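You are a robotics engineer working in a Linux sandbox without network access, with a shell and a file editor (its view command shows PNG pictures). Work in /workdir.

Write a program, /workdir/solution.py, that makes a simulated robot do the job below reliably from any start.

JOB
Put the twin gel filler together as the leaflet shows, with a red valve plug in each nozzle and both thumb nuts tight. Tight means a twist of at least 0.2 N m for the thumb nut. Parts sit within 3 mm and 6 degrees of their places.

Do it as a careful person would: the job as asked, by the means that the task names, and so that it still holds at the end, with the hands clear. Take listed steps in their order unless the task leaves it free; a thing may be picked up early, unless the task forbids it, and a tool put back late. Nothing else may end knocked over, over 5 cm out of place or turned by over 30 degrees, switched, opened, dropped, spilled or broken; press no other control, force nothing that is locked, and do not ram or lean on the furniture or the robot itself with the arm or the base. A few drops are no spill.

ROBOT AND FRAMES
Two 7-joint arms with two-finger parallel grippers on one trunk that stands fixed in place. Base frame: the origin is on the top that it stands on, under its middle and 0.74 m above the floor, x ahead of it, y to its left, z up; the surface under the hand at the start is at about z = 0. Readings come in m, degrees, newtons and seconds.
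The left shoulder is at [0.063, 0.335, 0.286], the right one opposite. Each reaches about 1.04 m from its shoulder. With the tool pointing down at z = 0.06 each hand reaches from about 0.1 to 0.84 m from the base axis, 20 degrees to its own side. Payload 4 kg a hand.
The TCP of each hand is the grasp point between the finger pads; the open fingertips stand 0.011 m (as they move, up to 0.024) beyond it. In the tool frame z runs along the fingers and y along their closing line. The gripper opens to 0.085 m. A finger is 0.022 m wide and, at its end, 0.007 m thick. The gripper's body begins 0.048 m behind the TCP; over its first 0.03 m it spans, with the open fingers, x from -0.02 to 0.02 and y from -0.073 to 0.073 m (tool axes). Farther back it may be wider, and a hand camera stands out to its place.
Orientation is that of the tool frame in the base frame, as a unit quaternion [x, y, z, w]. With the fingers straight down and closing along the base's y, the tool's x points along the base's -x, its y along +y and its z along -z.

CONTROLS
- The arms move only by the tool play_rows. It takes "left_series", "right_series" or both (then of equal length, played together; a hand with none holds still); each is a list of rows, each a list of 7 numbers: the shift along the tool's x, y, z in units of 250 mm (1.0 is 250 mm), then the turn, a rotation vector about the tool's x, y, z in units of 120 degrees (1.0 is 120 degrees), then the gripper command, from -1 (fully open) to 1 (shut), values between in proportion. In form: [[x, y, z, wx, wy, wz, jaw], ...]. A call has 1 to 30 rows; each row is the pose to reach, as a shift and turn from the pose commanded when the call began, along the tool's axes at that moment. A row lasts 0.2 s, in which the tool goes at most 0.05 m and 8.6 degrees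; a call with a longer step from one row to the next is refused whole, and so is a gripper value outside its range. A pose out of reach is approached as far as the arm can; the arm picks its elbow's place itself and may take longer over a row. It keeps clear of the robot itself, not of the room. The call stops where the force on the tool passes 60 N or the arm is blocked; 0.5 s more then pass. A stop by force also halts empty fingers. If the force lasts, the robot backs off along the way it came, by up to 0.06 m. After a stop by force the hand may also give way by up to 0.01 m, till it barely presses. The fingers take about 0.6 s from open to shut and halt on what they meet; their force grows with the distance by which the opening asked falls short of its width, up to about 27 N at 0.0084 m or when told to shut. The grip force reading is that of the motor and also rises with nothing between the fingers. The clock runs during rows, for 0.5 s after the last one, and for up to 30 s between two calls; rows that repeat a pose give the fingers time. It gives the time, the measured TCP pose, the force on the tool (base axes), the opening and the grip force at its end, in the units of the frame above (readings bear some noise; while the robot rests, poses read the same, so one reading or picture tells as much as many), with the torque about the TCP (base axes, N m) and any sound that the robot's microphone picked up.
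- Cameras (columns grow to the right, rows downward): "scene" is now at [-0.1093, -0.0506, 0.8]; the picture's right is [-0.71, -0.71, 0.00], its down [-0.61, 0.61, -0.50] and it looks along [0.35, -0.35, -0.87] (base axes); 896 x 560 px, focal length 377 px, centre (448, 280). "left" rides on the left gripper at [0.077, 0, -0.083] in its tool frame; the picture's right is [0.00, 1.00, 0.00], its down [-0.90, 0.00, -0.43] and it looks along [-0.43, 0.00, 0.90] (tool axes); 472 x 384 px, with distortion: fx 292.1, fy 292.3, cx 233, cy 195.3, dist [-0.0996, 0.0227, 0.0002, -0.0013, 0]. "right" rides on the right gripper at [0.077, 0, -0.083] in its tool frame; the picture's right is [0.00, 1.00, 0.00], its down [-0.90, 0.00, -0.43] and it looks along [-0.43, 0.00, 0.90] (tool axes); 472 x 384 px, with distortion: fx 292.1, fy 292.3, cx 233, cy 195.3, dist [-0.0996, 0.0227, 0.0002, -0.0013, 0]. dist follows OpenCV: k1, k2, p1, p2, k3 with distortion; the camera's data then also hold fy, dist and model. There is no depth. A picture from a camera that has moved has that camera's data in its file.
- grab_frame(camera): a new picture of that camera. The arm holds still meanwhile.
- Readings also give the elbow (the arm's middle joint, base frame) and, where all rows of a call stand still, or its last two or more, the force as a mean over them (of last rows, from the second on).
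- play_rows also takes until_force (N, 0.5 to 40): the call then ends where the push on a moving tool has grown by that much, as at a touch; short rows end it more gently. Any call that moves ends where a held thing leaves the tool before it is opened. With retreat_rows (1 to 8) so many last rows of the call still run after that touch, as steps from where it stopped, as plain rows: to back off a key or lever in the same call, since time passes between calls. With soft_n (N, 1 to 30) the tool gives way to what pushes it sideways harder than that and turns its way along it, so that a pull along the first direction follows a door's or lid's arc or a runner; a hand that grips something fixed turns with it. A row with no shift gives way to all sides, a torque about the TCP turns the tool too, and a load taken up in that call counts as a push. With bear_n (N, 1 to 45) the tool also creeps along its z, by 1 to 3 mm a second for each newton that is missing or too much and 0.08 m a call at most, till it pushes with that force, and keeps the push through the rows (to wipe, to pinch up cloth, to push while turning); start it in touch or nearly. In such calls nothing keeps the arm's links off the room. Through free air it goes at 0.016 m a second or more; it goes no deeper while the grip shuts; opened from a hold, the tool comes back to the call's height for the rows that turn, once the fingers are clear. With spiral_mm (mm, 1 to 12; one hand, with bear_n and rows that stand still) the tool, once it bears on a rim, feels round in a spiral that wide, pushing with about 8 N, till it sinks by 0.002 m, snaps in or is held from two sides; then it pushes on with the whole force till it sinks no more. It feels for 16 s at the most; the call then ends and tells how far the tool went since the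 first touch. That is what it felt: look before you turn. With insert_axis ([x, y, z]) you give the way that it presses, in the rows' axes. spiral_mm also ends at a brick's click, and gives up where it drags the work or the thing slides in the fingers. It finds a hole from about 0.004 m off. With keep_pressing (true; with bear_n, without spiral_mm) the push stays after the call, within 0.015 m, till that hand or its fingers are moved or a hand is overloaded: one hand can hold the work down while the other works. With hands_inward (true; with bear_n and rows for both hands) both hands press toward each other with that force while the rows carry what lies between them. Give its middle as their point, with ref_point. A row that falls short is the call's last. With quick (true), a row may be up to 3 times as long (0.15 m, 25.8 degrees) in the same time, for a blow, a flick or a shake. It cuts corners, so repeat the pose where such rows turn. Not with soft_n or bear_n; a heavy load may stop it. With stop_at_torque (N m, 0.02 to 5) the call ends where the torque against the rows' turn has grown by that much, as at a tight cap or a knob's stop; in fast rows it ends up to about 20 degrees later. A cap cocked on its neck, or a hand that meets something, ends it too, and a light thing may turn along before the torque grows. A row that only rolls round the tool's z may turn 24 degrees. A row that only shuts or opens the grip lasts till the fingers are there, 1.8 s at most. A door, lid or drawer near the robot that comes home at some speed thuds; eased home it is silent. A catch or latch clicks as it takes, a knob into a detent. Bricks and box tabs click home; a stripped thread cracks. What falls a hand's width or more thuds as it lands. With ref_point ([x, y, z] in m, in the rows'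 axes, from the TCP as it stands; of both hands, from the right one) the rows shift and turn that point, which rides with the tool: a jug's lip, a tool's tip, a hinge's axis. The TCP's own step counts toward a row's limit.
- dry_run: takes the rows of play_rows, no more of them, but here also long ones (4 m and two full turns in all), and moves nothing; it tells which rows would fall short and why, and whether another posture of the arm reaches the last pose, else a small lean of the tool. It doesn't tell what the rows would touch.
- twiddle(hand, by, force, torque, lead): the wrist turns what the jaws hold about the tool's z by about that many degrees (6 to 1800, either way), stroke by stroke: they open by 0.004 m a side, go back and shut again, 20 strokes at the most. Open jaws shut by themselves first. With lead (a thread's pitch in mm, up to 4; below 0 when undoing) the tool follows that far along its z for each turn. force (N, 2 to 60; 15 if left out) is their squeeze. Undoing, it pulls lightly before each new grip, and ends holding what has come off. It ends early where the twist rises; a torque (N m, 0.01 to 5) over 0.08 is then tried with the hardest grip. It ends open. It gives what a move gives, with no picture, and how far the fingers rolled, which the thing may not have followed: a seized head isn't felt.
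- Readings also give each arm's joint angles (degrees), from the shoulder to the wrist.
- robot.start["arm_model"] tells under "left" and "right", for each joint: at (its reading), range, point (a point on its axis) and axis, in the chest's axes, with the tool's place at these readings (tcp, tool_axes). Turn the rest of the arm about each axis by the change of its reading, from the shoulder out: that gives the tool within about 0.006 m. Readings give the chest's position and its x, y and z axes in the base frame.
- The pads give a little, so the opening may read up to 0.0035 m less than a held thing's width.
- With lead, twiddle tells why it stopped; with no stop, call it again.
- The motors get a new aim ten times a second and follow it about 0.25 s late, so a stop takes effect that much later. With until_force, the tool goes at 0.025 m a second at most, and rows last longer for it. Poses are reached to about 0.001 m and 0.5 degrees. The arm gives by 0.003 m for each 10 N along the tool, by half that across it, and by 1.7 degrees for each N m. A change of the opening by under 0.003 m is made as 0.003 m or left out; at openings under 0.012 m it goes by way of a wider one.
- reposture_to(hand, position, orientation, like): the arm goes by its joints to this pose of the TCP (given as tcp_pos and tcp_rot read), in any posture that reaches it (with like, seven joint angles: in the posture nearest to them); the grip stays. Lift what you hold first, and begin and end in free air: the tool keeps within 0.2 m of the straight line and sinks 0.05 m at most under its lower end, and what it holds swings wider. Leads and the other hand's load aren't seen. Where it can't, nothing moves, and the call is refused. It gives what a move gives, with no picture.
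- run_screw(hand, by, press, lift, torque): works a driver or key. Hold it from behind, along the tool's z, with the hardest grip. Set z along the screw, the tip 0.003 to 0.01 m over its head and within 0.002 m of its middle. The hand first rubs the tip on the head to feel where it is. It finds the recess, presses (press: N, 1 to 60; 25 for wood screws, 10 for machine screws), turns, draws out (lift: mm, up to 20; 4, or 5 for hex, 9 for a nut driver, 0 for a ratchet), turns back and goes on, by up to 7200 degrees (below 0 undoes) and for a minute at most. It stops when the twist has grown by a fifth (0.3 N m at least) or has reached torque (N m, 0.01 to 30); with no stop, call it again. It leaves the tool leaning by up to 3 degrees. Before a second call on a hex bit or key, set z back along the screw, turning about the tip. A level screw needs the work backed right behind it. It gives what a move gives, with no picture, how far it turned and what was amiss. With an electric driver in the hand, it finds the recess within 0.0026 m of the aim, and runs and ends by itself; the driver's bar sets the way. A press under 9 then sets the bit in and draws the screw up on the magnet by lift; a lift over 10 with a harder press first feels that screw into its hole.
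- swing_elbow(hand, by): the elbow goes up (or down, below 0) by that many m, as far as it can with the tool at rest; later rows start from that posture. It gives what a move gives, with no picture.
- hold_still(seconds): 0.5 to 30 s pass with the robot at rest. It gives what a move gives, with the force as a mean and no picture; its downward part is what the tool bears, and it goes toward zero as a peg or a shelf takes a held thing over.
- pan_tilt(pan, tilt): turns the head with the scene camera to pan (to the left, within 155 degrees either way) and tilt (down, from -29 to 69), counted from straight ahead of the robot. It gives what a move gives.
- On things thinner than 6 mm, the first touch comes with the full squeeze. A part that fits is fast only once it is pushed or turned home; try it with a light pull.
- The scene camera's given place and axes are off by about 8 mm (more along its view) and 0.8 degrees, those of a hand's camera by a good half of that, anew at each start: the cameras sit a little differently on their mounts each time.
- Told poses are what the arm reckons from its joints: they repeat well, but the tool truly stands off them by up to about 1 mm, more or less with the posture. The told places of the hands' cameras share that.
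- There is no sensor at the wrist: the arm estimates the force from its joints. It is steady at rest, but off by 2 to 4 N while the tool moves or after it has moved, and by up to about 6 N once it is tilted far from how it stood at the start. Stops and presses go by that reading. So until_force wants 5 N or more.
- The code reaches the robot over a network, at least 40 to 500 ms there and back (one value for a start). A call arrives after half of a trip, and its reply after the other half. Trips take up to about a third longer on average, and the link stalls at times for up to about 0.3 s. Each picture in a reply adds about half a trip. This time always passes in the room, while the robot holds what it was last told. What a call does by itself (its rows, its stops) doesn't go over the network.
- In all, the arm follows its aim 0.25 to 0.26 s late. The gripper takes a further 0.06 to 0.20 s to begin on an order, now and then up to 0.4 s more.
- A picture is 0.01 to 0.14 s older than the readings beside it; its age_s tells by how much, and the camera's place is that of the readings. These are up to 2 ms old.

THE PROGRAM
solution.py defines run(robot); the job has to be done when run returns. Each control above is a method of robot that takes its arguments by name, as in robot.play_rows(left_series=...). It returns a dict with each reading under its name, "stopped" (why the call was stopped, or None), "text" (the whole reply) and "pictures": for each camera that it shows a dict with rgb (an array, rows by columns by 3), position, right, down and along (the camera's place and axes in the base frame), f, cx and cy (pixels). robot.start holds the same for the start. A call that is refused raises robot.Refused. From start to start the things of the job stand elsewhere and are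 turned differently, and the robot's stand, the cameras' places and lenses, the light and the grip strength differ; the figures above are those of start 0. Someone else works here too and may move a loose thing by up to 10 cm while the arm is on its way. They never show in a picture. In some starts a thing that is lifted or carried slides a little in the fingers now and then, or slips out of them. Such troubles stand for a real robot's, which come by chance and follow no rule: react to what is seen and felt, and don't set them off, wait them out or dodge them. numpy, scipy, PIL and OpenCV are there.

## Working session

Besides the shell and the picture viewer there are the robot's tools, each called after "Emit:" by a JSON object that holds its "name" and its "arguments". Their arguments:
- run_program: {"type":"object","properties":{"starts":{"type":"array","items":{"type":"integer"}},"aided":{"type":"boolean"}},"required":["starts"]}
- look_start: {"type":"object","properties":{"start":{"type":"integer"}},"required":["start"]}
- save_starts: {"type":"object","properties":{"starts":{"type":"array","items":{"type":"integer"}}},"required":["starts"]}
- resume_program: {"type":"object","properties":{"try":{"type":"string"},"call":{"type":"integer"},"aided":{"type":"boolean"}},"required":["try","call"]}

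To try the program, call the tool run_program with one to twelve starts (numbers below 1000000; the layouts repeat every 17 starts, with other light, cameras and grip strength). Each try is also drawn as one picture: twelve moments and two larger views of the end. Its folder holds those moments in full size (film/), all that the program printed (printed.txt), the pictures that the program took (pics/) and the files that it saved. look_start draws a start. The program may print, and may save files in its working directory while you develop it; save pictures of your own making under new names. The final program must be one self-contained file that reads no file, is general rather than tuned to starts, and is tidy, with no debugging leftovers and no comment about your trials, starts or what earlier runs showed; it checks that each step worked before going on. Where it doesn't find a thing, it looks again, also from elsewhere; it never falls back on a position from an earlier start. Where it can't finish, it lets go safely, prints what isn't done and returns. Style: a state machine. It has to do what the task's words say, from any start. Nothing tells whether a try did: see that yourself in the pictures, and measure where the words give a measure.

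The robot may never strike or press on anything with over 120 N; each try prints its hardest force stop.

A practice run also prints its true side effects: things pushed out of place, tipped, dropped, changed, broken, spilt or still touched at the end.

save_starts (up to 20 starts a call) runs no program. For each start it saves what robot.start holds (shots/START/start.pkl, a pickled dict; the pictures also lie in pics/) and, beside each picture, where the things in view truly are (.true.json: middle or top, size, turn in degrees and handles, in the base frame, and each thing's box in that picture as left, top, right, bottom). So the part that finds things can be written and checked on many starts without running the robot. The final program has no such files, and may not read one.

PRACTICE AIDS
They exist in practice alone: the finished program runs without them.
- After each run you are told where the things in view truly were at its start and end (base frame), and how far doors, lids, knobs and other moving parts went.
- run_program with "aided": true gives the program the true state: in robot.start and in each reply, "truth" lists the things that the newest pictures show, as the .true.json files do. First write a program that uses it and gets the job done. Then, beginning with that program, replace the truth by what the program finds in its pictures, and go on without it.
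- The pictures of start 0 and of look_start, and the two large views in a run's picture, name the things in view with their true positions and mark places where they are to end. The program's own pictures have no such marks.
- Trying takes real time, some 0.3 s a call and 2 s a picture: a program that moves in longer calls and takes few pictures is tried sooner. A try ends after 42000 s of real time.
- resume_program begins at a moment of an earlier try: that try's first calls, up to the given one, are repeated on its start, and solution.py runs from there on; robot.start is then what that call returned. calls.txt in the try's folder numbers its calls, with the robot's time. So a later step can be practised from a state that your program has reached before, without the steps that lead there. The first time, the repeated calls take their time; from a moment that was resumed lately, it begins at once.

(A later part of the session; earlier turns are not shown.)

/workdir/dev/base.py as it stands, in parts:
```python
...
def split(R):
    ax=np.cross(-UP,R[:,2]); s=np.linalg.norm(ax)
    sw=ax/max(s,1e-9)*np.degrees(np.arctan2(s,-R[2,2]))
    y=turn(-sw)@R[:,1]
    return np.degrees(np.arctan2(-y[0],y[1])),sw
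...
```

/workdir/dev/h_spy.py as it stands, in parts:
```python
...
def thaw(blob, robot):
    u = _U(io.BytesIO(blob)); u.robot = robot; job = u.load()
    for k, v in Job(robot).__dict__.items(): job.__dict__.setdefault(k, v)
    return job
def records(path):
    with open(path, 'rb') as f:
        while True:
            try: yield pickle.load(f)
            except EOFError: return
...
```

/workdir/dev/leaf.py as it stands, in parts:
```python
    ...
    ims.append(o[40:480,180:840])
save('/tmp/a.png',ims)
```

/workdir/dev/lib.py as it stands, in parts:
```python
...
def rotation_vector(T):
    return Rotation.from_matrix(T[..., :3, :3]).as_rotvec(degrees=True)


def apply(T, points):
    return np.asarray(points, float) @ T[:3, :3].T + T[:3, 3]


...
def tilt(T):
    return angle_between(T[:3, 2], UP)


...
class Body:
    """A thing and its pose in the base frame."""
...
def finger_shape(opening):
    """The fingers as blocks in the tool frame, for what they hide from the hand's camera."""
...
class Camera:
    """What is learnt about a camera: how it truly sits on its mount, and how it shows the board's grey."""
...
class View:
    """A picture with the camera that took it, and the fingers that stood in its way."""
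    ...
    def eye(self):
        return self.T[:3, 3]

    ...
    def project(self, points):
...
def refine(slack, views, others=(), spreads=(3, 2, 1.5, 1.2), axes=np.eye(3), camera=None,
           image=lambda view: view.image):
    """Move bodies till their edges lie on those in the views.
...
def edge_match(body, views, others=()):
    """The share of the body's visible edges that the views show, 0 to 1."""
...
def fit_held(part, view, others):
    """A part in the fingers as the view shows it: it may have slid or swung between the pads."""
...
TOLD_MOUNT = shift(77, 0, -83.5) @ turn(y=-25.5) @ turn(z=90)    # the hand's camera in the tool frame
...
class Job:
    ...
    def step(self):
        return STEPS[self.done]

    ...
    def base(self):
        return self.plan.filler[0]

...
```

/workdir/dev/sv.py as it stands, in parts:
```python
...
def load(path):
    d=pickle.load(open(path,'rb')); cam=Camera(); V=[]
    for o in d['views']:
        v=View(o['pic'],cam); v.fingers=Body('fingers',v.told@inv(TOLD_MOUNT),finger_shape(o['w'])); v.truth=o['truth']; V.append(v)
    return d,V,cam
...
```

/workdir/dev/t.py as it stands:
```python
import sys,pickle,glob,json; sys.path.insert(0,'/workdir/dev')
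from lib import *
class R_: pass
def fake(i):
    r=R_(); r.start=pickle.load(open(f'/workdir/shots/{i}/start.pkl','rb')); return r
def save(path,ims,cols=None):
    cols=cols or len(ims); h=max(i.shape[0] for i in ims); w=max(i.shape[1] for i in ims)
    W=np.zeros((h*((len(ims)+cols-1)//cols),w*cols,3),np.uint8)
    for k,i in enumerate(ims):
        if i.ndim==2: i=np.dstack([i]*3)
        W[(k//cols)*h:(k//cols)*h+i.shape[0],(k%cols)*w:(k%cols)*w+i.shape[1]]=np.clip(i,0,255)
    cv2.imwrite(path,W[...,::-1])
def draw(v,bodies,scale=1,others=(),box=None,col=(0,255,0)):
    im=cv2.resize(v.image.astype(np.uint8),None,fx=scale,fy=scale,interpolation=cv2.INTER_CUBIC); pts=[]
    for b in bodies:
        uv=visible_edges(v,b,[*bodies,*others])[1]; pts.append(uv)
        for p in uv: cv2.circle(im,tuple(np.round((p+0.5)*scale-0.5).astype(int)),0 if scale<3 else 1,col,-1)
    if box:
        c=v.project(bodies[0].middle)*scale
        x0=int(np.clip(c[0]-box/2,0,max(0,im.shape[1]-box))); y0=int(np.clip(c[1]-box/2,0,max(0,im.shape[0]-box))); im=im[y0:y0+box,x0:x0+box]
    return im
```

Emit:
{"name": "run_program", "arguments": {"starts": [1,4,11,16], "aided": true}}

```text
start 1: the program ran to its end; ended at 601 s after 315 calls; force stops 0; side effects: none; picture: runs/017_start1/film.png
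truly, at the start (base frame, m): drip pan middle [0.595, -0.612, 0.016], turned 120.0 degrees; nozzle plate middle [0.679, -0.516, 0.022], turned 135.0 degrees; nozzle middle [0.284, -0.307, 0.021], turned 137.0 degrees; valve plug middle [0.467, -0.041, 0.018], turned 3.0 degrees; barrel middle [0.359, -0.418, 0.028], turned 1.0 degrees; piston middle [0.344, -0.339, 0.055], turned 47.0 degrees; nozzle middle [0.235, -0.146, 0.029], turned -114.0 degrees; valve plug middle [0.363, -0.006, 0.018], turned -7.0 degrees; barrel middle [0.313, -0.155, 0.036], turned -44.0 degrees; piston middle [0.205, -0.062, 0.047], turned 165.0 degrees; clamp plate middle [0.738, -0.457, 0.022], turned 135.0 degrees; push bar middle [0.53, -0.239, 0.015], turned 145.0 degrees; thumb nut middle [0.39, -0.22, 0.014], turned -53.0 degrees; thumb nut middle [0.301, 0.034, 0.006], turned -84.0 degrees; leaflet middle [0.291, -0.59, 0.133], turned 128.0 degrees; filler base middle [0.499, -0.35, 0.092], turned 135.0 degrees
truly, at the end (base frame, m): drip pan middle [0.499, -0.35, 0.028], turned 135.0 degrees; nozzle plate middle [0.498, -0.35, 0.084], turned 135.0 degrees; nozzle middle [0.476, -0.327, 0.083], turned 143.0 degrees; valve plug middle [0.523, -0.374, 0.083], turned 8.0 degrees; barrel middle [0.359, -0.418, 0.028], turned 1.0 degrees; piston middle [0.345, -0.339, 0.055], turned 47.0 degrees; nozzle middle [0.374, -0.066, 0.022], turned -67.0 degrees; valve plug middle [0.376, -0.085, 0.038], turned 11.0 degrees; barrel middle [0.313, -0.155, 0.036], turned -44.0 degrees; piston middle [0.205, -0.062, 0.047], turned 165.0 degrees; clamp plate middle [0.738, -0.457, 0.022], turned 135.0 degrees; push bar middle [0.53, -0.239, 0.015], turned 145.0 degrees; thumb nut middle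 [0.39, -0.22, 0.014], turned -53.0 degrees; thumb nut middle [0.301, 0.034, 0.006], turned -84.0 degrees; filler base middle [0.499, -0.35, 0.092], turned 135.0 degrees
pan: in place
nozzle plate: in place
nozzle: in place
nozzle: in place
plug: it didn't go home
plug: it slipped out of the fingers
plug: it has swung in the fingers
plug: it can't be put in place as it is held
plug: put down to be taken anew
plug: it didn't stay as it was put
plug: it isn't where it was
plug: none was found
plug: none was found
Not done: plug, plug, barrel, barrel, piston, piston, clamp plate, nut, nut, bar

start 4: the program ran to its end; ended at 826 s after 514 calls; force stops 0; side effects: none; picture: runs/017_start4/film.png
truly, at the start (base frame, m): drip pan middle [0.668, -0.662, 0.016], turned -151.0 degrees; nozzle plate middle [0.679, -0.516, 0.022], turned 135.0 degrees; nozzle middle [0.144, -0.194, 0.021], turned -52.0 degrees; valve plug middle [0.733, -0.31, 0.018], turned -176.0 degrees; barrel middle [0.304, -0.354, 0.028], turned -127.0 degrees; piston middle [0.157, -0.101, 0.047], turned -158.0 degrees; nozzle middle [0.249, -0.245, 0.029], turned -73.0 degrees; valve plug middle [0.311, -0.291, 0.018], turned -177.0 degrees; barrel middle [0.296, 0.005, 0.028], turned -84.0 degrees; piston middle [0.335, -0.147, 0.055], turned 172.0 degrees; clamp plate middle [0.738, -0.457, 0.022], turned 135.0 degrees; push bar middle [0.501, -0.08, 0.015], turned -8.0 degrees; thumb nut middle [0.4, -0.21, 0.014], turned 71.0 degrees; thumb nut middle [0.364, -0.066, 0.014], turned -46.0 degrees; leaflet middle [0.259, -0.595, 0.133], turned 151.0 degrees; filler base middle [0.499, -0.35, 0.092], turned 135.0 degrees
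truly, at the end (base frame, m): drip pan middle [0.5, -0.35, 0.028], turned 135.0 degrees; nozzle plate middle [0.5, -0.35, 0.084], turned 135.0 degrees; nozzle middle [0.477, -0.328, 0.083], turned 77.0 degrees; valve plug middle [0.523, -0.374, 0.101], turned 177.0 degrees; barrel middle [0.478, -0.327, 0.124], turned -127.0 degrees; piston middle [0.611, -0.262, 0.055], turned -175.0 degrees; nozzle middle [0.523, -0.374, 0.083], turned 156.0 degrees; valve plug middle [0.478, -0.328, 0.101], turned -175.0 degrees; barrel middle [0.527, -0.381, 0.127], turned -138.0 degrees; piston middle [0.532, -0.389, 0.154], turned -175.0 degrees; clamp plate middle [0.738, -0.457, 0.022], turned 135.0 degrees; push bar middle [0.501, -0.08, 0.015], turned -8.0 degrees; thumb nut middle [0.4, -0.21, 0.014], turned 71.0 degrees; thumb nut middle [0.364, -0.066, 0.014], turned -46.0 degrees; filler base middle [0.499, -0.35, 0.092], turned 135.0 degrees; filler board middle [0.531, -0.318, 0.018], turned 135.0 degrees
pan: in place
nozzle plate: in place
nozzle: it stopped 2 mm short
nozzle: it stopped 2 mm short
nozzle: it can't be put in place as it is held
nozzle: put down to be taken anew
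nozzle: in place
nozzle: it stopped 3 mm short
nozzle: it stopped 4 mm short
nozzle: it can't be put in place as it is held
nozzle: put down to be taken anew
nozzle: in place
plug: in place
plug: in place
barrel: in place
barrel: in place
piston: it didn't go home
piston: it has swung in the fingers
piston: it stopped 55 mm short
piston: it stopped 55 mm short
piston: it stopped 55 mm short
piston: it stopped 56 mm short
piston: put down to be taken anew
piston: it stopped 55 mm short
piston: it stopped 49 mm short
piston: it has swung in the fingers
piston: it can't be put in place as it is held
piston: put down to be taken anew
piston: it stopped 55 mm short
piston: it stopped 55 mm short
Not done: piston, piston, clamp plate, nut, nut, bar

start 11: the program ran to its end; ended at 545 s after 347 calls; force stops 0; side effects: none; picture: runs/017_start11/film.png
truly, at the start (base frame, m): drip pan middle [0.604, -0.543, 0.016], turned -47.0 degrees; nozzle plate middle [0.679, -0.516, 0.022], turned 135.0 degrees; nozzle middle [0.188, -0.249, 0.021], turned -174.0 degrees; valve plug middle [0.501, -0.185, 0.018], turned 47.0 degrees; barrel middle [0.295, -0.353, 0.028], turned -3.0 degrees; piston middle [0.348, -0.401, 0.047], turned -78.0 degrees; nozzle middle [0.279, -0.237, 0.029], turned -9.0 degrees; valve plug middle [0.311, -0.089, 0.018], turned -58.0 degrees; barrel middle [0.371, -0.11, 0.036], turned 72.0 degrees; piston middle [0.125, -0.179, 0.047], turned -63.0 degrees; clamp plate middle [0.738, -0.457, 0.022], turned 135.0 degrees; push bar middle [0.632, -0.297, 0.015], turned 148.0 degrees; thumb nut middle [0.451, -0.114, 0.014], turned -101.0 degrees; thumb nut middle [0.187, -0.154, 0.014], turned -125.0 degrees; leaflet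 middle [0.267, -0.594, 0.133], turned 132.0 degrees; filler base middle [0.499, -0.35, 0.092], turned 135.0 degrees
truly, at the end (base frame, m): drip pan middle [0.498, -0.35, 0.028], turned -45.0 degrees; nozzle plate middle [0.5, -0.35, 0.084], turned 135.0 degrees; nozzle middle [0.477, -0.327, 0.083], turned 147.0 degrees; valve plug middle [0.478, -0.328, 0.101], turned 15.0 degrees; barrel middle [0.477, -0.328, 0.124], turned 0.0 degrees; piston middle [0.526, -0.375, 0.152], turned -79.0 degrees; nozzle middle [0.523, -0.373, 0.083], turned -44.0 degrees; valve plug middle [0.523, -0.373, 0.101], turned -50.0 degrees; barrel middle [0.523, -0.373, 0.124], turned -89.0 degrees; piston middle [0.542, -0.19, 0.055], turned -56.0 degrees; clamp plate middle [0.738, -0.457, 0.022], turned 135.0 degrees; push bar middle [0.632, -0.297, 0.015], turned 148.0 degrees; thumb nut middle [0.451, -0.114, 0.014], turned -101.0 degrees; thumb nut middle [0.187, -0.154, 0.014], turned -125.0 degrees; filler base middle [0.499, -0.35, 0.092], turned 135.0 degrees; filler board middle [0.531, -0.318, 0.018], turned 135.0 degrees
pan: in place
nozzle plate: in place
nozzle: in place
nozzle: in place
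plug: in place
plug: in place
barrel: it slipped out of the fingers
barrel: in place
barrel: in place
piston: it didn't go home
piston: it stopped 56 mm short
piston: it stopped 54 mm short
piston: it stopped 55 mm short
piston: it stopped 54 mm short
piston: put down to be taken anew
piston: it stopped 55 mm short
piston: it stopped 51 mm short
piston: it has swung in the fingers
piston: it can't be put in place as it is held
piston: put down to be taken anew
piston: it stopped 55 mm short
piston: it stopped 54 mm short
piston: it stopped 55 mm short
Not done: piston, piston, clamp plate, nut, nut, bar

start 16: the program ran to its end; ended at 707 s after 361 calls; force stops 0; side effects: none; picture: runs/017_start16/film.png
truly, at the start (base frame, m): drip pan middle [0.657, -0.634, 0.016], turned -42.0 degrees; nozzle plate middle [0.679, -0.516, 0.022], turned 135.0 degrees; nozzle middle [0.255, -0.068, 0.021], turned 113.0 degrees; valve plug middle [0.475, -0.15, 0.018], turned 149.0 degrees; barrel middle [0.369, -0.367, 0.036], turned -23.0 degrees; piston middle [0.281, -0.343, 0.047], turned 59.0 degrees; nozzle middle [0.149, -0.149, 0.021], turned -83.0 degrees; valve plug middle [0.353, -0.003, 0.018], turned -109.0 degrees; barrel middle [0.33, -0.271, 0.036], turned 20.0 degrees; piston middle [0.411, -0.173, 0.055], turned 82.0 degrees; clamp plate middle [0.738, -0.457, 0.022], turned 135.0 degrees; push bar middle [0.545, -0.176, 0.015], turned 55.0 degrees; thumb nut middle [0.396, -0.041, 0.014], turned 11.0 degrees; thumb nut middle [0.306, -0.1, 0.014], turned -1.0 degrees; leaflet middle [0.304, -0.589, 0.133], turned 130.0 degrees; filler base middle [0.499, -0.35, 0.092], turned 135.0 degrees
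truly, at the end (base frame, m): drip pan middle [0.498, -0.35, 0.028], turned -46.0 degrees; nozzle plate middle [0.5, -0.35, 0.084], turned 135.0 degrees; nozzle middle [0.522, -0.373, 0.083], turned -22.0 degrees; valve plug middle [0.523, -0.373, 0.101], turned 164.0 degrees; barrel middle [0.478, -0.327, 0.124], turned -23.0 degrees; piston middle [0.522, -0.371, 0.15], turned 61.0 degrees; valve plug middle [0.478, -0.326, 0.101], turned -112.0 degrees; barrel middle [0.572, -0.231, 0.028], turned 76.0 degrees; piston middle [0.598, -0.237, 0.026], turned 77.0 degrees; clamp plate middle [0.738, -0.457, 0.022], turned 135.0 degrees; push bar middle [0.542, -0.173, 0.015], turned 59.0 degrees; thumb nut middle [0.396, -0.041, 0.014], turned 11.0 degrees; thumb nut middle [0.306, -0.1, 0.014], turned -1.0 degrees; filler base middle [0.499, -0.35, 0.092], turned 135.0 degrees
pan: in place
nozzle plate: in place
nozzle: the grasp missed
nozzle: in place
nozzle: in place
plug: in place
plug: in place
barrel: in place
barrel: in place
piston: it didn't go home
piston: the way down is blocked
piston: it stopped 51 mm short
piston: it stopped 56 mm short
piston: it stopped 55 mm short
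piston: put down to be taken anew
piston: it stopped 55 mm short
piston: it didn't go home
piston: no grasp reaches it
Not done: piston, piston, clamp plate, nut, nut, bar
```

```bash
cd /workdir && cd dev && cat > tr.py <<'E'
from t import *
import lib, time
np.set_printoptions(precision=1,suppress=True,linewidth=220)
exec(open('/workdir/dev/h_spy.py').read().split('STATES =')[0],lib.__dict__)
from lib import thaw,records
NAMES = {'drip pan': 'pan', 'valve plug': 'plug', 'push bar': 'bar', 'thumb nut': 'nut','filler base':'base'}
class Replay:
    class Refused(Exception): pass
    def __init__(s,R,n): s.start=R[0]['start']; s.q=[r for r in R if 'call' in r and r['n']>n]
    def __getattr__(s,k):
        def call(**a):
            r=s.q.pop(0); assert r['call']==k,(r['call'],k,r['n']); return r['reply']
        return call
_c={}
def trace(run):
    if run not in _c: _c[run]=list(records(glob.glob(f'/workdir/runs/{run}/trace.pkl')[0]))
    return _c[run]
def job_at(run,n,state=None):
    R=trace(run); r=[r for r in R if 'state' in r and r['n']<=n and state in (None,r['state'])][-1]
    return thaw(r['job'],Replay(R,r['n'])),r['state']
def view_at(run,n,j=None):
    R=trace(run); j=j or job_at(run,n)[0]; r=[r for r in R if r.get('call')=='grab_frame' and r['n']==n][0]
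    w=[q for q in R if 'reply' in q and q['n']<n and q['call']!='grab_frame'][-1]['reply'][j.arm.side+'_gripper_width']*1000
    v=View(r['reply']['pictures'][j.arm.side],j.arm.camera); v.fingers=Body('fingers',v.told@inv(TOLD_MOUNT),finger_shape(w)); v.truth=r['reply'].get('truth'); return v
def show(run,a=0,b=9999,kinds=()):
    R=trace(run); j=None
    for r in R[1:]:
        if 'state' in r:
            j=thaw(r['job'],Replay(R,0))
            if a<=r['n']<=b:
                x=''
                if r['state']=='pick': x=f"lean {j.task.grasp.lean} at {j.task.part.middle} tilt {tilt(j.task.part.T):.0f} final {j.final}"
                if j.plan and j.plan.load: L=j.task.grasp.T@j.plan.load.T; x=f'load off {L[:3,3]} {rotation_vector(L)}'
                print(f"== {r['n']} {r['state']} {j.step.kind if j.done<14 else ''} {x}")
        elif a<=r['n']<=b and 'reply' in r:
            o=r['reply']; s=j.arm.side if j.arm else 'right'; Bi=inv(j.base.T) if j.plan and j.plan.filler else np.eye(4)
            if r['call']=='grab_frame':
                T=[t for t in o.get('truth') or [] if NAMES.get(t['name'],t['name']) in (*kinds,j.step.kind if j.done<14 else '')]
                tcp=apply(Bi,(View(o['pictures'][s],Camera()).told@inv(TOLD_MOUNT))[:3,3]) if s in o['pictures'] else ''
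                print(f"  {r['n']} look {tcp}",*[f"{t['name'][-6:]}{apply(Bi,1000*np.array(t['centre']))}t{t['tilt']}" for t in T])
            else:
                ar={k:(round(v,1) if isinstance(v,float) else v) for k,v in r['args'].items() if 'series' not in k and k not in('hand','insert_axis')}
                print(f"  {r['n']} {o['time']} {r['call'][:4]} {ar or ''} {apply(Bi,1000*np.array(o[s+'_tcp_pos']))} w{1000*o[s+'_gripper_width']:.1f} F{np.array(o[s+'_contact_force'])@Bi[:3,:3].T} {(o['stopped'] or '')[:45]} {o.get('sound') or ''}")
        elif 'refused' in r: print(r['n'],'REFUSED',r['refused'])
def states(run):
    R=trace(run); last=None
    for r in R:
        if 'state' in r:
            j=thaw(r['job'],Replay(R,0))
            if j.done!=last: last=j.done; print('\n',j.step.kind if j.done<14 else 'end',end=': ')
            print(r['n'],r['state'],end=', ')
    print()
if __name__=='__main__':
    if len(sys.argv)==2: states(sys.argv[1])
    else: show(sys.argv[1],int(sys.argv[2]),int(sys.argv[3]),sys.argv[4:])
E
python3 tr.py 017_start11; python3 tr.py 017_start1 | head -7;  python3 tr.py 017_start4 | head -10; python3 -c "
from tr import *
for r in ('017_start1','017_start4','017_start11','017_start16'):
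    R=[x for x in trace(r) if 'cpu' in x]; print(r,R[-1]['cpu'],R[-1]['wall']-R[0]['wall'])"
```

```text
 pan: 0 find_bench, 2 survey, 20 choose, 20 pick, 27 carry, 29 line_up, 32 insert, 33 release, 36 advance, 
 nozzle plate: 37 choose, 37 pick, 44 carry, 46 line_up, 49 insert, 52 release, 55 advance, 
 nozzle: 56 choose, 56 pick, 63 carry, 65 line_up, 68 insert, 69 release, 72 advance, 
 nozzle: 73 choose, 73 pick, 80 carry, 82 line_up, 85 insert, 86 release, 89 advance, 
 plug: 90 choose, 90 pick, 97 carry, 99 line_up, 102 insert, 104 release, 107 press, 113 advance, 
 plug: 114 choose, 114 pick, 121 carry, 123 line_up, 126 insert, 128 release, 131 press, 137 advance, 
 barrel: 138 choose, 138 pick, 145 carry, 146 search, 153 choose, 153 pick, 160 carry, 162 line_up, 165 insert, 166 release, 169 advance, 
 barrel: 170 choose, 170 pick, 177 carry, 179 line_up, 182 insert, 183 release, 186 advance, 
 piston: 187 choose, 187 pick, 194 carry, 196 line_up, 199 insert, 201 release, 204 press, 223 choose, 223 pick, 230 carry, 232 line_up, 235 insert, 237 carry, 239 line_up, 242 insert, 246 carry, 248 line_up, 251 insert, 253 carry, 255 line_up, 258 insert, 262 set_aside, 266 search, 274 choose, 274 pick, 281 carry, 283 line_up, 286 insert, 288 carry, 290 line_up, 293 insert, 297 carry, 299 carry, 299 set_aside, 303 search, 311 choose, 311 pick, 319 carry, 321 line_up, 324 insert, 326 carry, 328 line_up, 331 insert, 335 carry, 337 line_up, 340 insert, 342 give_up, 347 end, 

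 pan: 0 find_bench, 1 survey, 21 choose, 21 search, 28 choose, 28 pick, 35 carry, 37 line_up, 40 insert, 41 release, 44 advance, 
 nozzle plate: 45 choose, 45 pick, 52 carry, 54 line_up, 57 insert, 60 release, 63 advance, 
 nozzle: 64 choose, 64 pick, 71 carry, 73 line_up, 76 insert, 77 release, 80 advance, 
 nozzle: 81 choose, 81 pick, 88 carry, 90 line_up, 93 insert, 94 release, 97 advance, 
 plug: 98 choose, 98 pick, 105 carry, 107 line_up, 110 insert, 112 release, 115 press, 134 choose, 134 pick, 141 carry, 143 line_up, 146 insert, 149 search, 157 choose, 157 pick, 164 carry, 166 carry, 166 set_aside, 170 search, 204 choose, 204 pick, 211 carry, 213 line_up, 216 insert, 218 release, 222 search, 229 choose, 229 pick, 232 search, 267 choose, 267 search, 281 choose, 281 search, 314 choose, 314 give_up, 315 end, 

 pan: 0 find_bench, 1 survey, 21 choose, 21 pick, 28 carry, 30 line_up, 33 insert, 34 release, 37 advance, 
 nozzle plate: 38 choose, 38 pick, 45 carry, 47 line_up, 50 insert, 53 release, 56 advance, 
 nozzle: 57 choose, 57 pick, 64 carry, 66 line_up, 69 insert, 71 carry, 73 line_up, 76 insert, 79 carry, 79 set_aside, 83 search, 91 choose, 91 pick, 98 carry, 100 line_up, 103 insert, 104 release, 107 advance, 
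 nozzle: 108 choose, 108 pick, 115 carry, 117 line_up, 120 insert, 122 carry, 124 line_up, 127 insert, 130 carry, 130 set_aside, 134 search, 142 choose, 142 pick, 149 carry, 151 line_up, 154 insert, 155 release, 158 advance, 
 plug: 159 choose, 159 pick, 166 carry, 168 line_up, 171 insert, 173 release, 176 press, 182 advance, 
 plug: 183 choose, 183 pick, 190 carry, 192 line_up, 195 insert, 197 release, 200 press, 212 advance, 
 barrel: 213 choose, 213 search, 226 choose, 226 search, 233 choose, 233 search, 246 choose, 246 search, 259 choose, 259 search, 272 choose, 272 search, 304 choose, 304 search, 317 choose, 317 search, 324 choose, 324 pick, 331 carry, 333 line_up, 336 insert, 337 release, 340 advance, 
 barrel: 341 choose, 341 pick, 348 carry, 350 line_up, 353 insert, 354 release, 357 advance, 
 piston: 358 choose, 358 pick, 365 carry, 367 line_up, 370 insert, 372 release, 375 press, 394 choose, 394 pick, 401 carry, 405 carry, 407 line_up, 410 insert, 412 carry, 414 line_up, 417 insert, 421 carry, 423 line_up, 426 insert, 428 carry, 430 line_up, 433 insert, 437 set_aside, 441 search, 449 choose, 449 pick, 456 carry, 458 line_up, 461 insert, 463 carry, 465 line_up, 468 insert, 472 carry, 474 carry, 474 set_aside, 478 search, 486 choose, 486 pick, 493 carry, 495 line_up, 498 insert, 500 carry, 502 line_up, 505 insert, 509 give_up, 514 end, 
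017_start1 55.385636752 535.1003386974335
017_start4 124.376437392 1365.0146920681
017_start11 91.303137728 1162.5530219078064
017_start16 95.282695097 1185.4560256004333
```

```bash
cd /workdir/dev && python3 tr.py 017_start11 90 113; python3 tr.py 017_start11 138 147; python3 tr.py 017_start11 187 237
```

```text
  90 156.1 play  [ 15.2 -17.9 237.1] w50.4 F[ 0.3 -0.8  1.7]  
== 90 choose plug 
== 90 pick plug lean 0 at [312.2 -89.6  17.6] tilt 0 final True
  91 157.9 play  [ 15.3 -18.  236.6] w32.4 F[ 0.4 -0.6  1.9]  
  92 160.7 play  [318.5 -54.5 107.7] w32.4 F[ 0.8 -0.1  2.4]  
  93 look [317.2 -54.  107.8] e plug[ 116.1 -118.8   10. ]t0 e plug[318.4 -52.6  10. ]t0
  94 161.8 play  [318.3 -52.6  55.3] w32.4 F[1.5 1.2 2.5]  
  95 163.1 play {'until_force': 9} [318.7 -52.2  37.3] w32.4 F[0.2 1.6 1.7]  
  96 164.2 play  [318.7 -52.3  37.5] w15.2 F[0.4 1.5 1.9]  
  97 165.2 play  [318.5 -52.1  78.2] w15.2 F[1.1 0.6 0.7]  
== 97 carry plug load off [ 0.  0. -0.] [-0. -0. -0.]
  98 169.2 play  [-33.1  -1.3 155.5] w15.2 F[-0.4  0.9  2.1]  
  99 look [-34.4  -0.9 155.5] e plug[ 116.1 -118.8   10. ]t0 e plug[-33.  -2. 128.]t2
== 99 line_up plug load off [ 0.7  0.1 -0.2] [-0.1 -2.8 -0. ]
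  100 170.8 play  [-31.   -0.1 140.3] w15.2 F[0.8 0.1 2.5]  
  101 look [-32.1  -0.3 140.4] e plug[ 116.5 -118.6   10. ]t0 e plug[-32.7  -0.5 113. ]t3
  102 172.4 play  [-30.9  -0.5 135.8] w15.2 F[-0.   0.1  1.4]  
== 102 insert plug load off [ 0.8 -0.  -0.3] [-0.4 -3.2 -0. ]
  103 173.6 play {'until_force': 7} [-30.7  -0.7 129.9] w15.2 F[2.4 1.4 3.3] stopped in row 1 (right hand): the force on t 
  104 175.2 play {'until_force': 32} [-30.7  -0.8 129. ] w15.2 F[2.3 0.8 2.4] stopped in row 1 (right hand): the force on t 
== 104 release plug load off [ 0.8 -0.  -0.3] [-0.4 -3.2 -0. ]
  105 176.1 play  [-30.7  -0.8 128.9] w24.0 F[1.8 0.4 1.7]  
  106 177.1 play  [-28.4  -0.3 174.7] w24.0 F[ 2.6 -0.5  0.2]  
  107 look [-29.4   0.  174.6] e plug[ 116.2 -118.3   10. ]t0 e plug[-32.3  -1.  102. ]t3
== 107 press plug 
  108 178.3 play  [-28.    0.  174.2] w0.0 F[ 1.8 -0.4  0.4]  
  109 179.1 play  [-32.   -0.7 158.6] w0.0 F[ 1.1 -0.1  1.6]  
  110 179.8 play  [-31.8  -0.3 145. ] w0.0 F[1.  0.  1.5]  
  111 181.8 play {'until_force': 40} [-32.4  -0.8 126.5] w0.0 F[ 5.6  6.4 35.3]  
  112 look [-33.5  -0.6 126.6] e plug[ 116.2 -118.3   10. ]t0 e plug[-32.3  -1.   93. ]t0
  113 182.6 play  [-31.2   0.5 145.3] w0.0 F[ 1.1 -0.3 -0.1]  
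== 113 advance plug 
  138 209.1 play  [ 32.8  -0.7 238.3] w0.0 F[ 0.5  0.1 -1.8]  
== 138 choose barrel 
== 138 pick barrel lean 0 at [ 371.4 -111.2   36. ] tilt 0 final True
  139 213.7 play  [ 32.9  -0.7 237.6] w56.0 F[ 0.5  0.2 -1.7]  
  140 216.1 play  [261.3 -79.1 125. ] w56.0 F[0.3 0.8 1.3]  
  141 look [260.3 -78.9 125.1] barrel[143.5 146.2  20. ]t0 barrel[261.7 -79.3  28. ]t0
  142 217.1 play  [262.1 -79.8  73.9] w56.0 F[0.6 1.8 2.6]  
  143 218.4 play {'until_force': 9} [261.8 -79.4  56.4] w56.0 F[0.7 0.1 2.4]  
  144 220.0 play  [261.9 -79.3  56.3] w39.6 F[0.8 0.2 2.6]  
  145 221.0 play  [261.4 -79.8  96.9] w39.6 F[0.1 0.7 0. ]  
== 145 carry barrel load off [ 0.  0. -0.] [ 0. -0. -0.]
  146 223.2 play  [142.  -48.8 245.1] w0.0 F[1.8 0.2 0.6] stopped in row 9 (right hand): the held thing 
== 146 search barrel 
  147 224.3 play  [142.1 -48.8 245.1] w40.0 F[ 1.1 -0.1  0.5]  
  187 282.3 play  [ 23.    0.5 236.6] w48.0 F[ 0.8 -0.8 -1.1]  
== 187 choose piston 
== 187 pick piston lean 0 at [ 349.1 -402.4   47.5] tilt 0 final True
  188 285.5 play  [ 22.9   0.4 236. ] w23.6 F[ 1.  -0.3 -1. ]  
  189 288.1 play  [ 70.9 142.6 137.3] w23.6 F[ 0.4 -1.6  1.5]  
  190 look [ 70.1 142.9 137.7] piston[ 71.5 142.6  39. ]t0 piston[386.1 143.3  39. ]t0
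  191 289.1 play  [ 70.7 142.6  85.3] w23.6 F[ 0.2 -0.6  1.8]  
  192 290.4 play {'until_force': 9} [ 70.7 142.4  67.4] w23.6 F[-0.6 -0.6  1.2]  
  193 291.6 play  [ 70.6 142.3  67.5] w8.0 F[-0.8 -0.6  1.7]  
  194 292.5 play  [ 70.6 142.4 108.5] w8.0 F[ 1.6 -0.8 -1.1]  
== 194 carry piston load off [ 0.  0. -0.] [-0. -0.  0.]
  195 295.5 play  [-31.1  -1.7 244.6] w8.0 F[ 0.3  0.3 -0.9]  
  196 look [-32.   -1.3 244.5] piston[-31.1  -1.  216. ]t0 piston[386.1 143.3  39. ]t0
== 196 line_up piston load off [1.2 0.4 0.4] [ 0.2 -1.1  0. ]
  197 297.4 play  [-31.7  -0.4 226.8] w8.0 F[0.7 0.7 1.8]  
  198 look [-32.9   0.1 226.5] piston[-31.5  -0.2 198. ]t1 piston[386.5 143.   39. ]t0
  199 299.3 play  [-31.8   0.2 224. ] w8.0 F[ 0.1 -0.   2.7]  
== 199 insert piston load off [1.1 0.4 0.6] [ 0.2 -1.4  0. ]
  200 302.5 play {'until_force': 7} [-31.4   0.3 170.6] w8.0 F[ 0.7 -0.8  3.5] stopped in row 2 (right hand): the force on t 
  201 303.4 play {'until_force': 25} [-31.8  -0.7 170.3] w8.0 F[ 2.6  1.5 16.1]  
== 201 release piston load off [1.1 0.4 0.6] [ 0.2 -1.4  0. ]
  202 304.8 play  [-31.8  -0.6 170.2] w15.6 F[ 0.6 -0.3  0.4]  
  203 305.7 play  [-30.9   1.5 207.4] w15.6 F[ 1.8  0.1 -0.8]  
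  204 look [-32.    1.7 207.4] piston[-31.3  -0.1 142. ]t0 piston[386.7 143.1  39. ]t0
== 204 press piston 
  205 306.8 play  [-30.9   1.4 207.4] w5.6 F[ 1.6 -0.  -0.9]  
  206 307.6 play  [-31.7  -1.2 239.6] w5.6 F[ 0.4  0.5 -0.6]  
  207 308.3 play  [-31.9  -1.  223.1] w5.6 F[ 1.9 -0.5  2.2]  
  208 309.7 play {'until_force': 25} [-32.4  -1.4 207.3] w5.6 F[ 2.7  0.6 11.6]  
  209 look [-33.3  -1.4 207.7] piston[-32.7  -1.5 143. ]t2 piston[386.7 143.1  39. ]t0
  210 310.6 play  [-31.5  -0.7 236. ] w5.6 F[ 2.4 -0.7  1.5]  
  211 311.3 play  [-31.6  -0.7 237.2] w5.6 F[ 1.8 -1.1  1.2]  
  212 312.1 play  [-32.5  -1.3 239.9] w5.6 F[ 0.6 -0.2  0.9]  
  213 312.8 play  [-31.6  -1.2 223.3] w5.6 F[1.2 1.3 0. ]  
  214 314.4 play {'until_force': 40} [-32.6  -2.4 207.5] w5.6 F[ 2.8  1.3 17.9]  
  215 look [-33.6  -2.1 207.6] piston[-32.   -2.2 143. ]t3 piston[386.7 143.1  39. ]t0
  216 315.3 play  [-31.6  -1.2 232.7] w5.6 F[ 1.3  0.1 -0.1]  
  217 316.0 play  [-31.6  -1.1 232.7] w5.6 F[1.1 0.2 0.6]  
  218 316.8 play  [-31.4  -1.  239.2] w5.6 F[-0.2  0.5 -1.3]  
  219 317.6 play  [-32.1  -0.9 223.1] w5.6 F[-0.1  0.6  0.7]  
  220 319.1 play {'until_force': 40} [-33.1  -2.1 207.4] w5.6 F[ 2.5  1.5 19.4]  
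  221 look [-33.8  -1.9 207.4] piston[-32.7  -1.5 143. ]t2 piston[386.7 143.1  39. ]t0
  222 320.0 play  [-32.1  -1.  232.5] w5.6 F[ 0.5  0.4 -0.7]  
  223 320.7 play  [-31.9  -0.7 237.2] w5.6 F[ 0.8  1.1 -0.6]  
== 223 choose piston 
== 223 pick piston lean 25 at [ 125.2 -179.9   47.5] tilt 0 final True
  224 322.6 play  [-32.   -0.8 236.9] w24.0 F[ 0.6  0.9 -0.2]  
  225 326.7 play  [410.5 125.1 134.8] w24.0 F[1.1 0.1 0.8]  
  226 look [409.1 125.6 135. ] piston[-30.6   0.6 142. ]t0 piston[386.7 143.1  39. ]t0
  227 327.8 play  [393.2 139.4  85.7] w24.0 F[0.9 1.2 0.6]  
  228 329.2 play {'until_force': 9} [386.9 143.9  69.3] w24.0 F[0.5 1.1 2. ]  
  229 330.5 play  [386.9 143.9  69.2] w8.0 F[0.4 1.2 2.1]  
  230 332.2 play  [387.2 143.8 109.5] w8.0 F[ 0.9 -0.4 -1.2]  
== 230 carry piston load off [-0.  0.  0.] [ 0.  0. -0.]
  231 336.3 play  [-33.1   1.4 244.8] w8.0 F[1.9 1.3 0.4]  
  232 look [-34.4   1.9 245.1] piston[-44.   -5.7 146. ]t15 piston[-32.7   1.3 214. ]t0
== 232 line_up piston load off [ 0.3  0.3 -0.4] [-0.1 -0.8 -0. ]
  233 338.3 play  [-31.6  -1.  230.1] w8.0 F[-0.1  1.8  3.2]  
  234 look [-33.3  -0.5 230.4] piston[-46.3  -9.4 145. ]t17 piston[-31.5  -1.7 199. ]t1
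  235 340.3 play  [-31.7   0.2 229.3] w8.0 F[1.8 2.5 8.2]  
== 235 insert piston load off [ 0.4  0.3 -0.5] [-0.2 -0.8 -0. ]
  236 341.3 play {'until_force': 7} [-31.8   0.3 228.8] w8.0 F[1.8 1.2 1.1] stopped in row 1 (right hand): the force on t 
  237 342.1 play  [-31.3  -0.5 241.9] w8.0 F[-0.3  0.9 -2.2]  
== 237 carry piston load off [ 0.4  0.3 -0.5] [-0.2 -0.8 -0. ]
```

```bash
cd /workdir/dev && python3 tr.py 017_start1 105 150; python3 tr.py 017_start4 64 80
```

```text
  105 217.2 play  [ 339.7 -147.8   78.7] w15.0 F[-0.  -1.6  0. ]  
== 105 carry plug load off [0. 0. 0.] [-0. -0.  0.]
  106 221.8 play  [-32.4  -0.9 156.5] w15.0 F[0.9 0.5 2.1]  
  107 look [-32.3   0.  156.3] e plug[ 239.9 -196.4   10. ]t0 e plug[-34.3   0.2 128. ]t2
== 107 line_up plug load off [ 1.4  0.1 -3.9] [ 0.3 -2.1  0. ]
  108 224.1 play  [-32.4  -1.9 143.4] w15.0 F[ 1.6 -0.4  1.8]  
  109 look [-32.7  -0.6 143.3] e plug[ 239.7 -196.9   10. ]t0 e plug[-34.9  -0.4 115. ]t2
  110 226.6 play  [-31.7  -1.6 140.7] w15.0 F[ 1.1 -1.   1.5]  
== 110 insert plug load off [ 1.4  0.  -3.9] [ 0.3 -2.4  0. ]
  111 228.2 play {'until_force': 7} [-31.7  -1.8 132.8] w15.0 F[ 1.4 -0.3  2.8] stopped in row 1 (right hand): the force on t 
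  112 229.8 play {'until_force': 32} [-27.8  -2.9 125.2] w15.0 F[10.2  1.9 19.8]  
== 112 release plug load off [ 1.4  0.  -3.9] [ 0.3 -2.4  0. ]
  113 231.6 play  [-26.3  -3.3 121. ] w24.1 F[1.4 1.7 2.6]  
  114 233.1 play  [-29.8  -1.6 158.8] w24.1 F[1.4 1.7 0.2]  
  115 look [-29.7  -0.9 159.5] e plug[ 239.6 -197.6   10. ]t0 e plug[-29.7  -2.7  99. ]t46
== 115 press plug 
  116 235.1 play  [-29.8  -1.6 159.1] w0.0 F[1.4 1.7 0.2]  
  117 236.2 play  [-30.2  -2.8 151.5] w0.0 F[0.5 0.5 2.8]  
  118 237.3 play  [-30.3  -2.5 136.8] w0.0 F[1.8 0.4 1.9]  
  119 239.4 play {'until_force': 40} [-33.   -3.9 134.8] w0.0 F[0.9 1.9 6.7] stopped in row 1 (right hand): the force on t 
  120 look [-33.   -2.9 134.8] e plug[ 239.6 -197.6   10. ]t0 e plug[-29.7  -2.7  99. ]t39
  121 241.0 play  [-32.5  -3.5 168.3] w0.0 F[ 0.3 -0.6  0.4]  
  122 242.1 play  [-32.6  -3.5 167.9] w0.0 F[ 0.3 -0.6  0.5]  
  123 243.2 play  [-30.7  -3.  159.8] w0.0 F[ 0.8 -0.2  2. ]  
  124 244.3 play  [-31.   -2.  144.5] w0.0 F[ 2.7 -1.6  2.2]  
  125 246.7 play {'until_force': 40} [-31.2  -2.5 134.8] w0.0 F[ 2.9 -1.5  5.2] stopped in row 1 (right hand): the force on t 
  126 look [-31.1  -1.7 134.7] e plug[ 239.6 -197.6   10. ]t0 e plug[-30.4  -2.   99. ]t33
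  127 248.5 play  [-29.6  -2.2 167.9] w0.0 F[ 0.9 -0.8 -0.4]  
  128 249.6 play  [-29.7  -2.1 167.9] w0.0 F[ 0.9 -0.9 -0.4]  
  129 250.7 play  [-30.   -2.1 159.6] w0.0 F[ 0.2 -0.9  1. ]  
  130 251.8 play  [-31.2  -2.  144.4] w0.0 F[ 1.5 -0.4  2.1]  
  131 254.2 play {'until_force': 40} [-31.1  -2.8 134.6] w0.0 F[ 1.2 -0.1  5.6] stopped in row 1 (right hand): the force on t 
  132 look [-31.   -2.  134.7] e plug[ 239.6 -197.6   10. ]t0 e plug[-30.4  -2.   99. ]t29
  133 255.8 play  [-31.   -2.8 168.5] w0.0 F[ 0.7 -1.3  1.6]  
  134 257.2 play  [-31.3  -2.5 236.9] w0.0 F[-1.4 -0.3  1.4]  
== 134 choose plug 
== 134 pick plug lean 0 at [ 520.5 -370.2  109.1] tilt 0 final True
  135 259.4 play  [-31.2  -2.3 236.8] w31.8 F[-1.5  0.4  1.9]  
  136 260.8 play  [-30.3  -2.2 198.6] w31.8 F[-0.1  0.1  1.8]  
  137 look [-30.2  -1.3 199.1] e plug[ 239.6 -197.6   10. ]t0 e plug[-30.4  -2.   99. ]t29
  138 262.6 play  [-31.5  -2.9 147. ] w31.8 F[ 1.1 -0.6  1.3]  
  139 264.2 play {'until_force': 9} [-31.4  -2.3 128.5] w31.8 F[ 1.1 -0.6  3. ]  
  140 265.7 play  [-31.2  -2.6 129.9] w14.7 F[ 1.5 -0.4  2.9]  
  141 267.0 play  [-31.6  -3.  169. ] w14.7 F[-0.2 -0.8  2. ]  
== 141 carry plug load off [0. 0. 0.] [ 0. -0.  0.]
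  142 268.1 play  [-31.8  -1.3 156.8] w14.7 F[ 1.2 -1.5  3.9]  
  143 look [-32.1  -0.5 157.1] e plug[ 239.6 -197.6   10. ]t0 e plug[-31.8  -0.6 127. ]t29
== 143 line_up plug load off [-1.9 -0.1 -0.1] [-0.  -0.3 -0. ]
  144 270.5 play  [-30.4  -2.6 139.8] w14.7 F[ 1.2 -0.6  4. ]  
  145 look [-30.2  -1.7 140.1] e plug[ 240.7 -196.1   10. ]t0 e plug[-30.4  -2.1 109. ]t29
  146 273.0 play  [-30.6  -2.7 136.1] w14.7 F[ 1.8 -0.8  3.7]  
== 146 insert plug load off [-2.2 -0.   0.1] [ 0.  -0.4  0. ]
  147 274.6 play {'until_force': 7} [-29.9  -2.8 129.9] w14.7 F[ 1.1 -0.3  5.5] stopped in row 1 (right hand): the force on t 
  148 276.5 play {'until_force': 32} [-30.7  -4.2 130.2] w13.3 F[ 1.6 -1.5  6.9] stopped in row 1 (right hand): the force on t 
  149 277.5 play  [-30.5  -2.8 150.7] w0.0 F[1.1 0.1 2.7] stopped in row 1 (right hand): the held thing 
== 149 search plug 
  150 279.0 play  [-30.4  -2.8 150.6] w39.9 F[1.  0.  3.1]  
  64 122.5 play  [251.3  97.7  88.6] w41.6 F[-1.3  0.6 -0.8]  
== 64 carry nozzle load off [ 0.  0. -0.] [-0. -0.  0.]
  65 128.2 play  [-35.8  -0.7 154.1] w41.6 F[-1.8  0.8  0.2]  
  66 look [-36.4   0.2 154. ] nozzle[361.2 141.3  13. ]t0 nozzle[-30.8  -0.5 126. ]t0
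== 66 line_up nozzle load off [0.3 0.2 0.1] [0.3 0.1 0. ]
  67 130.1 play  [-36.7  -1.1 135.9] w41.6 F[-2.4  1.4  0.1]  
  68 look [-36.9  -0.4 135.5] nozzle[361.3 141.1  13. ]t0 nozzle[-31.5  -1.3 107. ]t0
  69 132.0 play  [-36.7  -1.3 132.7] w41.6 F[-1.5  1.2  0. ]  
== 69 insert nozzle load off [-0.5  0.4  0.2] [0.6 1.3 0.1]
  70 134.2 play {'until_force': 7} [-36.9  -0.5 104.7] w41.6 F[-1.6  1.8  1.8] stopped in row 1 (right hand): the force on t 
  71 135.2 play  [-36.2  -0.7 148.2] w41.6 F[-1.6  1.  -0.2]  
== 71 carry nozzle load off [-0.5  0.4  0.2] [0.6 1.3 0.1]
  72 136.1 play  [-37.9  -1.3 153.9] w41.6 F[-2.5  1.6  0. ]  
  73 look [-38.5  -1.  153.6] nozzle[361.2 140.6  13. ]t0 nozzle[-33.1  -1.4 126. ]t1
== 73 line_up nozzle load off [-0.5  0.6  0.4] [0.8 1.  0.1]
  74 137.9 play  [-36.   -0.3 134.8] w41.6 F[-1.2  1.9  0. ]  
  75 look [-36.6   0.2 134.7] nozzle[361.4 141.3  13. ]t0 nozzle[-30.7  -0.3 107. ]t1
  76 139.8 play  [-35.9  -0.6 132.5] w41.6 F[-1.8  0.9 -0.6]  
== 76 insert nozzle load off [-0.7  0.9  0.6] [1.1 1.1 0.1]
  77 140.8 play {'until_force': 7} [-36.4  -0.7 124.4] w41.6 F[-2.2  1.5 -0.1]  
  78 142.6 play {'until_force': 7} [-36.9  -0.9 104.7] w41.6 F[-1.6  0.9  2.6] stopped in row 1 (right hand): the force on t 
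  79 143.6 play  [-36.2  -0.7 148.6] w41.6 F[-1.1  0.6 -0.2]  
== 79 carry nozzle load off [-0.7  0.9  0.6] [1.1 1.1 0.1]
== 79 set_aside nozzle load off [-0.7  0.9  0.6] [1.1 1.1 0.1]
  80 146.3 play  [ -25.4 -145.2   77.6] w41.6 F[-1.8  0.8  0.9]  
```

```bash
cd /workdir/dev && cat > a1.py <<'E'
from tr import *
ims=[]
for run,n in (('017_start1',107),('017_start11',99),('017_start4',168),('017_start16',0)):
    if not n: n=[r['n'] for r in trace(run) if r.get('state')=='carry' and thaw(r['job'],None).step.kind=='plug'][0]+2
    j,_=job_at(run,n-1,'carry'); v=view_at(run,n,j); T=v.fingers.T; b=Body('plug',T@j.plan.load.T)
    f=fit_held(b,v,j.plan.things); g=Body('plug',b.T); refine({g:(2,0.7,0.3,1,3,0.7)},[v],j.plan.things,axes=T[:3,:3])
    for q in (b,g,f):
        D=inv(b.T)@q.T; print(run,(inv(T)@q.T)[:3,3],rotation_vector(D),round(edge_match(q,[v],j.plan.things),2))
    ims+=[draw(v,[b],6,box=400,col=(0,255,0))*0+cv2.resize(v.image,None,fx=6,fy=6,interpolation=cv2.INTER_CUBIC)[int(v.project(b.middle)[1]*6)-200:,int(v.project(b.middle)[0]*6)-200:][:400,:400],draw(v,[g],6,box=400),draw(v,[f],6,box=400)]
save('/tmp/a.png',[ims[k] for k in (0,3,6,9,1,4,7,10,2,5,8,11)],4)
E
python3 a1.py
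```

```text
017_start1 [-0.   0.  37.6] [-0. -0.  0.] 0.27
017_start1 [ 0.9  0.2 37.6] [ 0.1  0.5 -0. ] 0.48
017_start1 [-1.4  0.1 41.5] [ 0.3 -2.1  0. ] 0.67
017_start11 [-0.  -0.  37.6] [-0.  0. -0.] 0.52
017_start11 [-0.6  0.  37.6] [-0.1 -2.9 -0. ] 0.68
017_start11 [-0.7  0.1 37.8] [-0.1 -2.8 -0. ] 0.68
017_start4 [-0.  -0.  37.6] [ 0. -0. -0.] 0.47
017_start4 [-0.4 -0.  37.6] [-0.  -3.5 -0. ] 0.63
017_start4 [-2.7  0.  41.2] [-0.2 -2.4 -0. ] 0.76
017_start16 [ 0.   0.  37.6] [0. 0. 0.] 0.49
017_start16 [-0.2 -0.2 37.7] [-0.2 -2.7 -0. ] 0.72
017_start16 [-0.4 -0.2 38.1] [-0.2 -2.7 -0. ] 0.73
```

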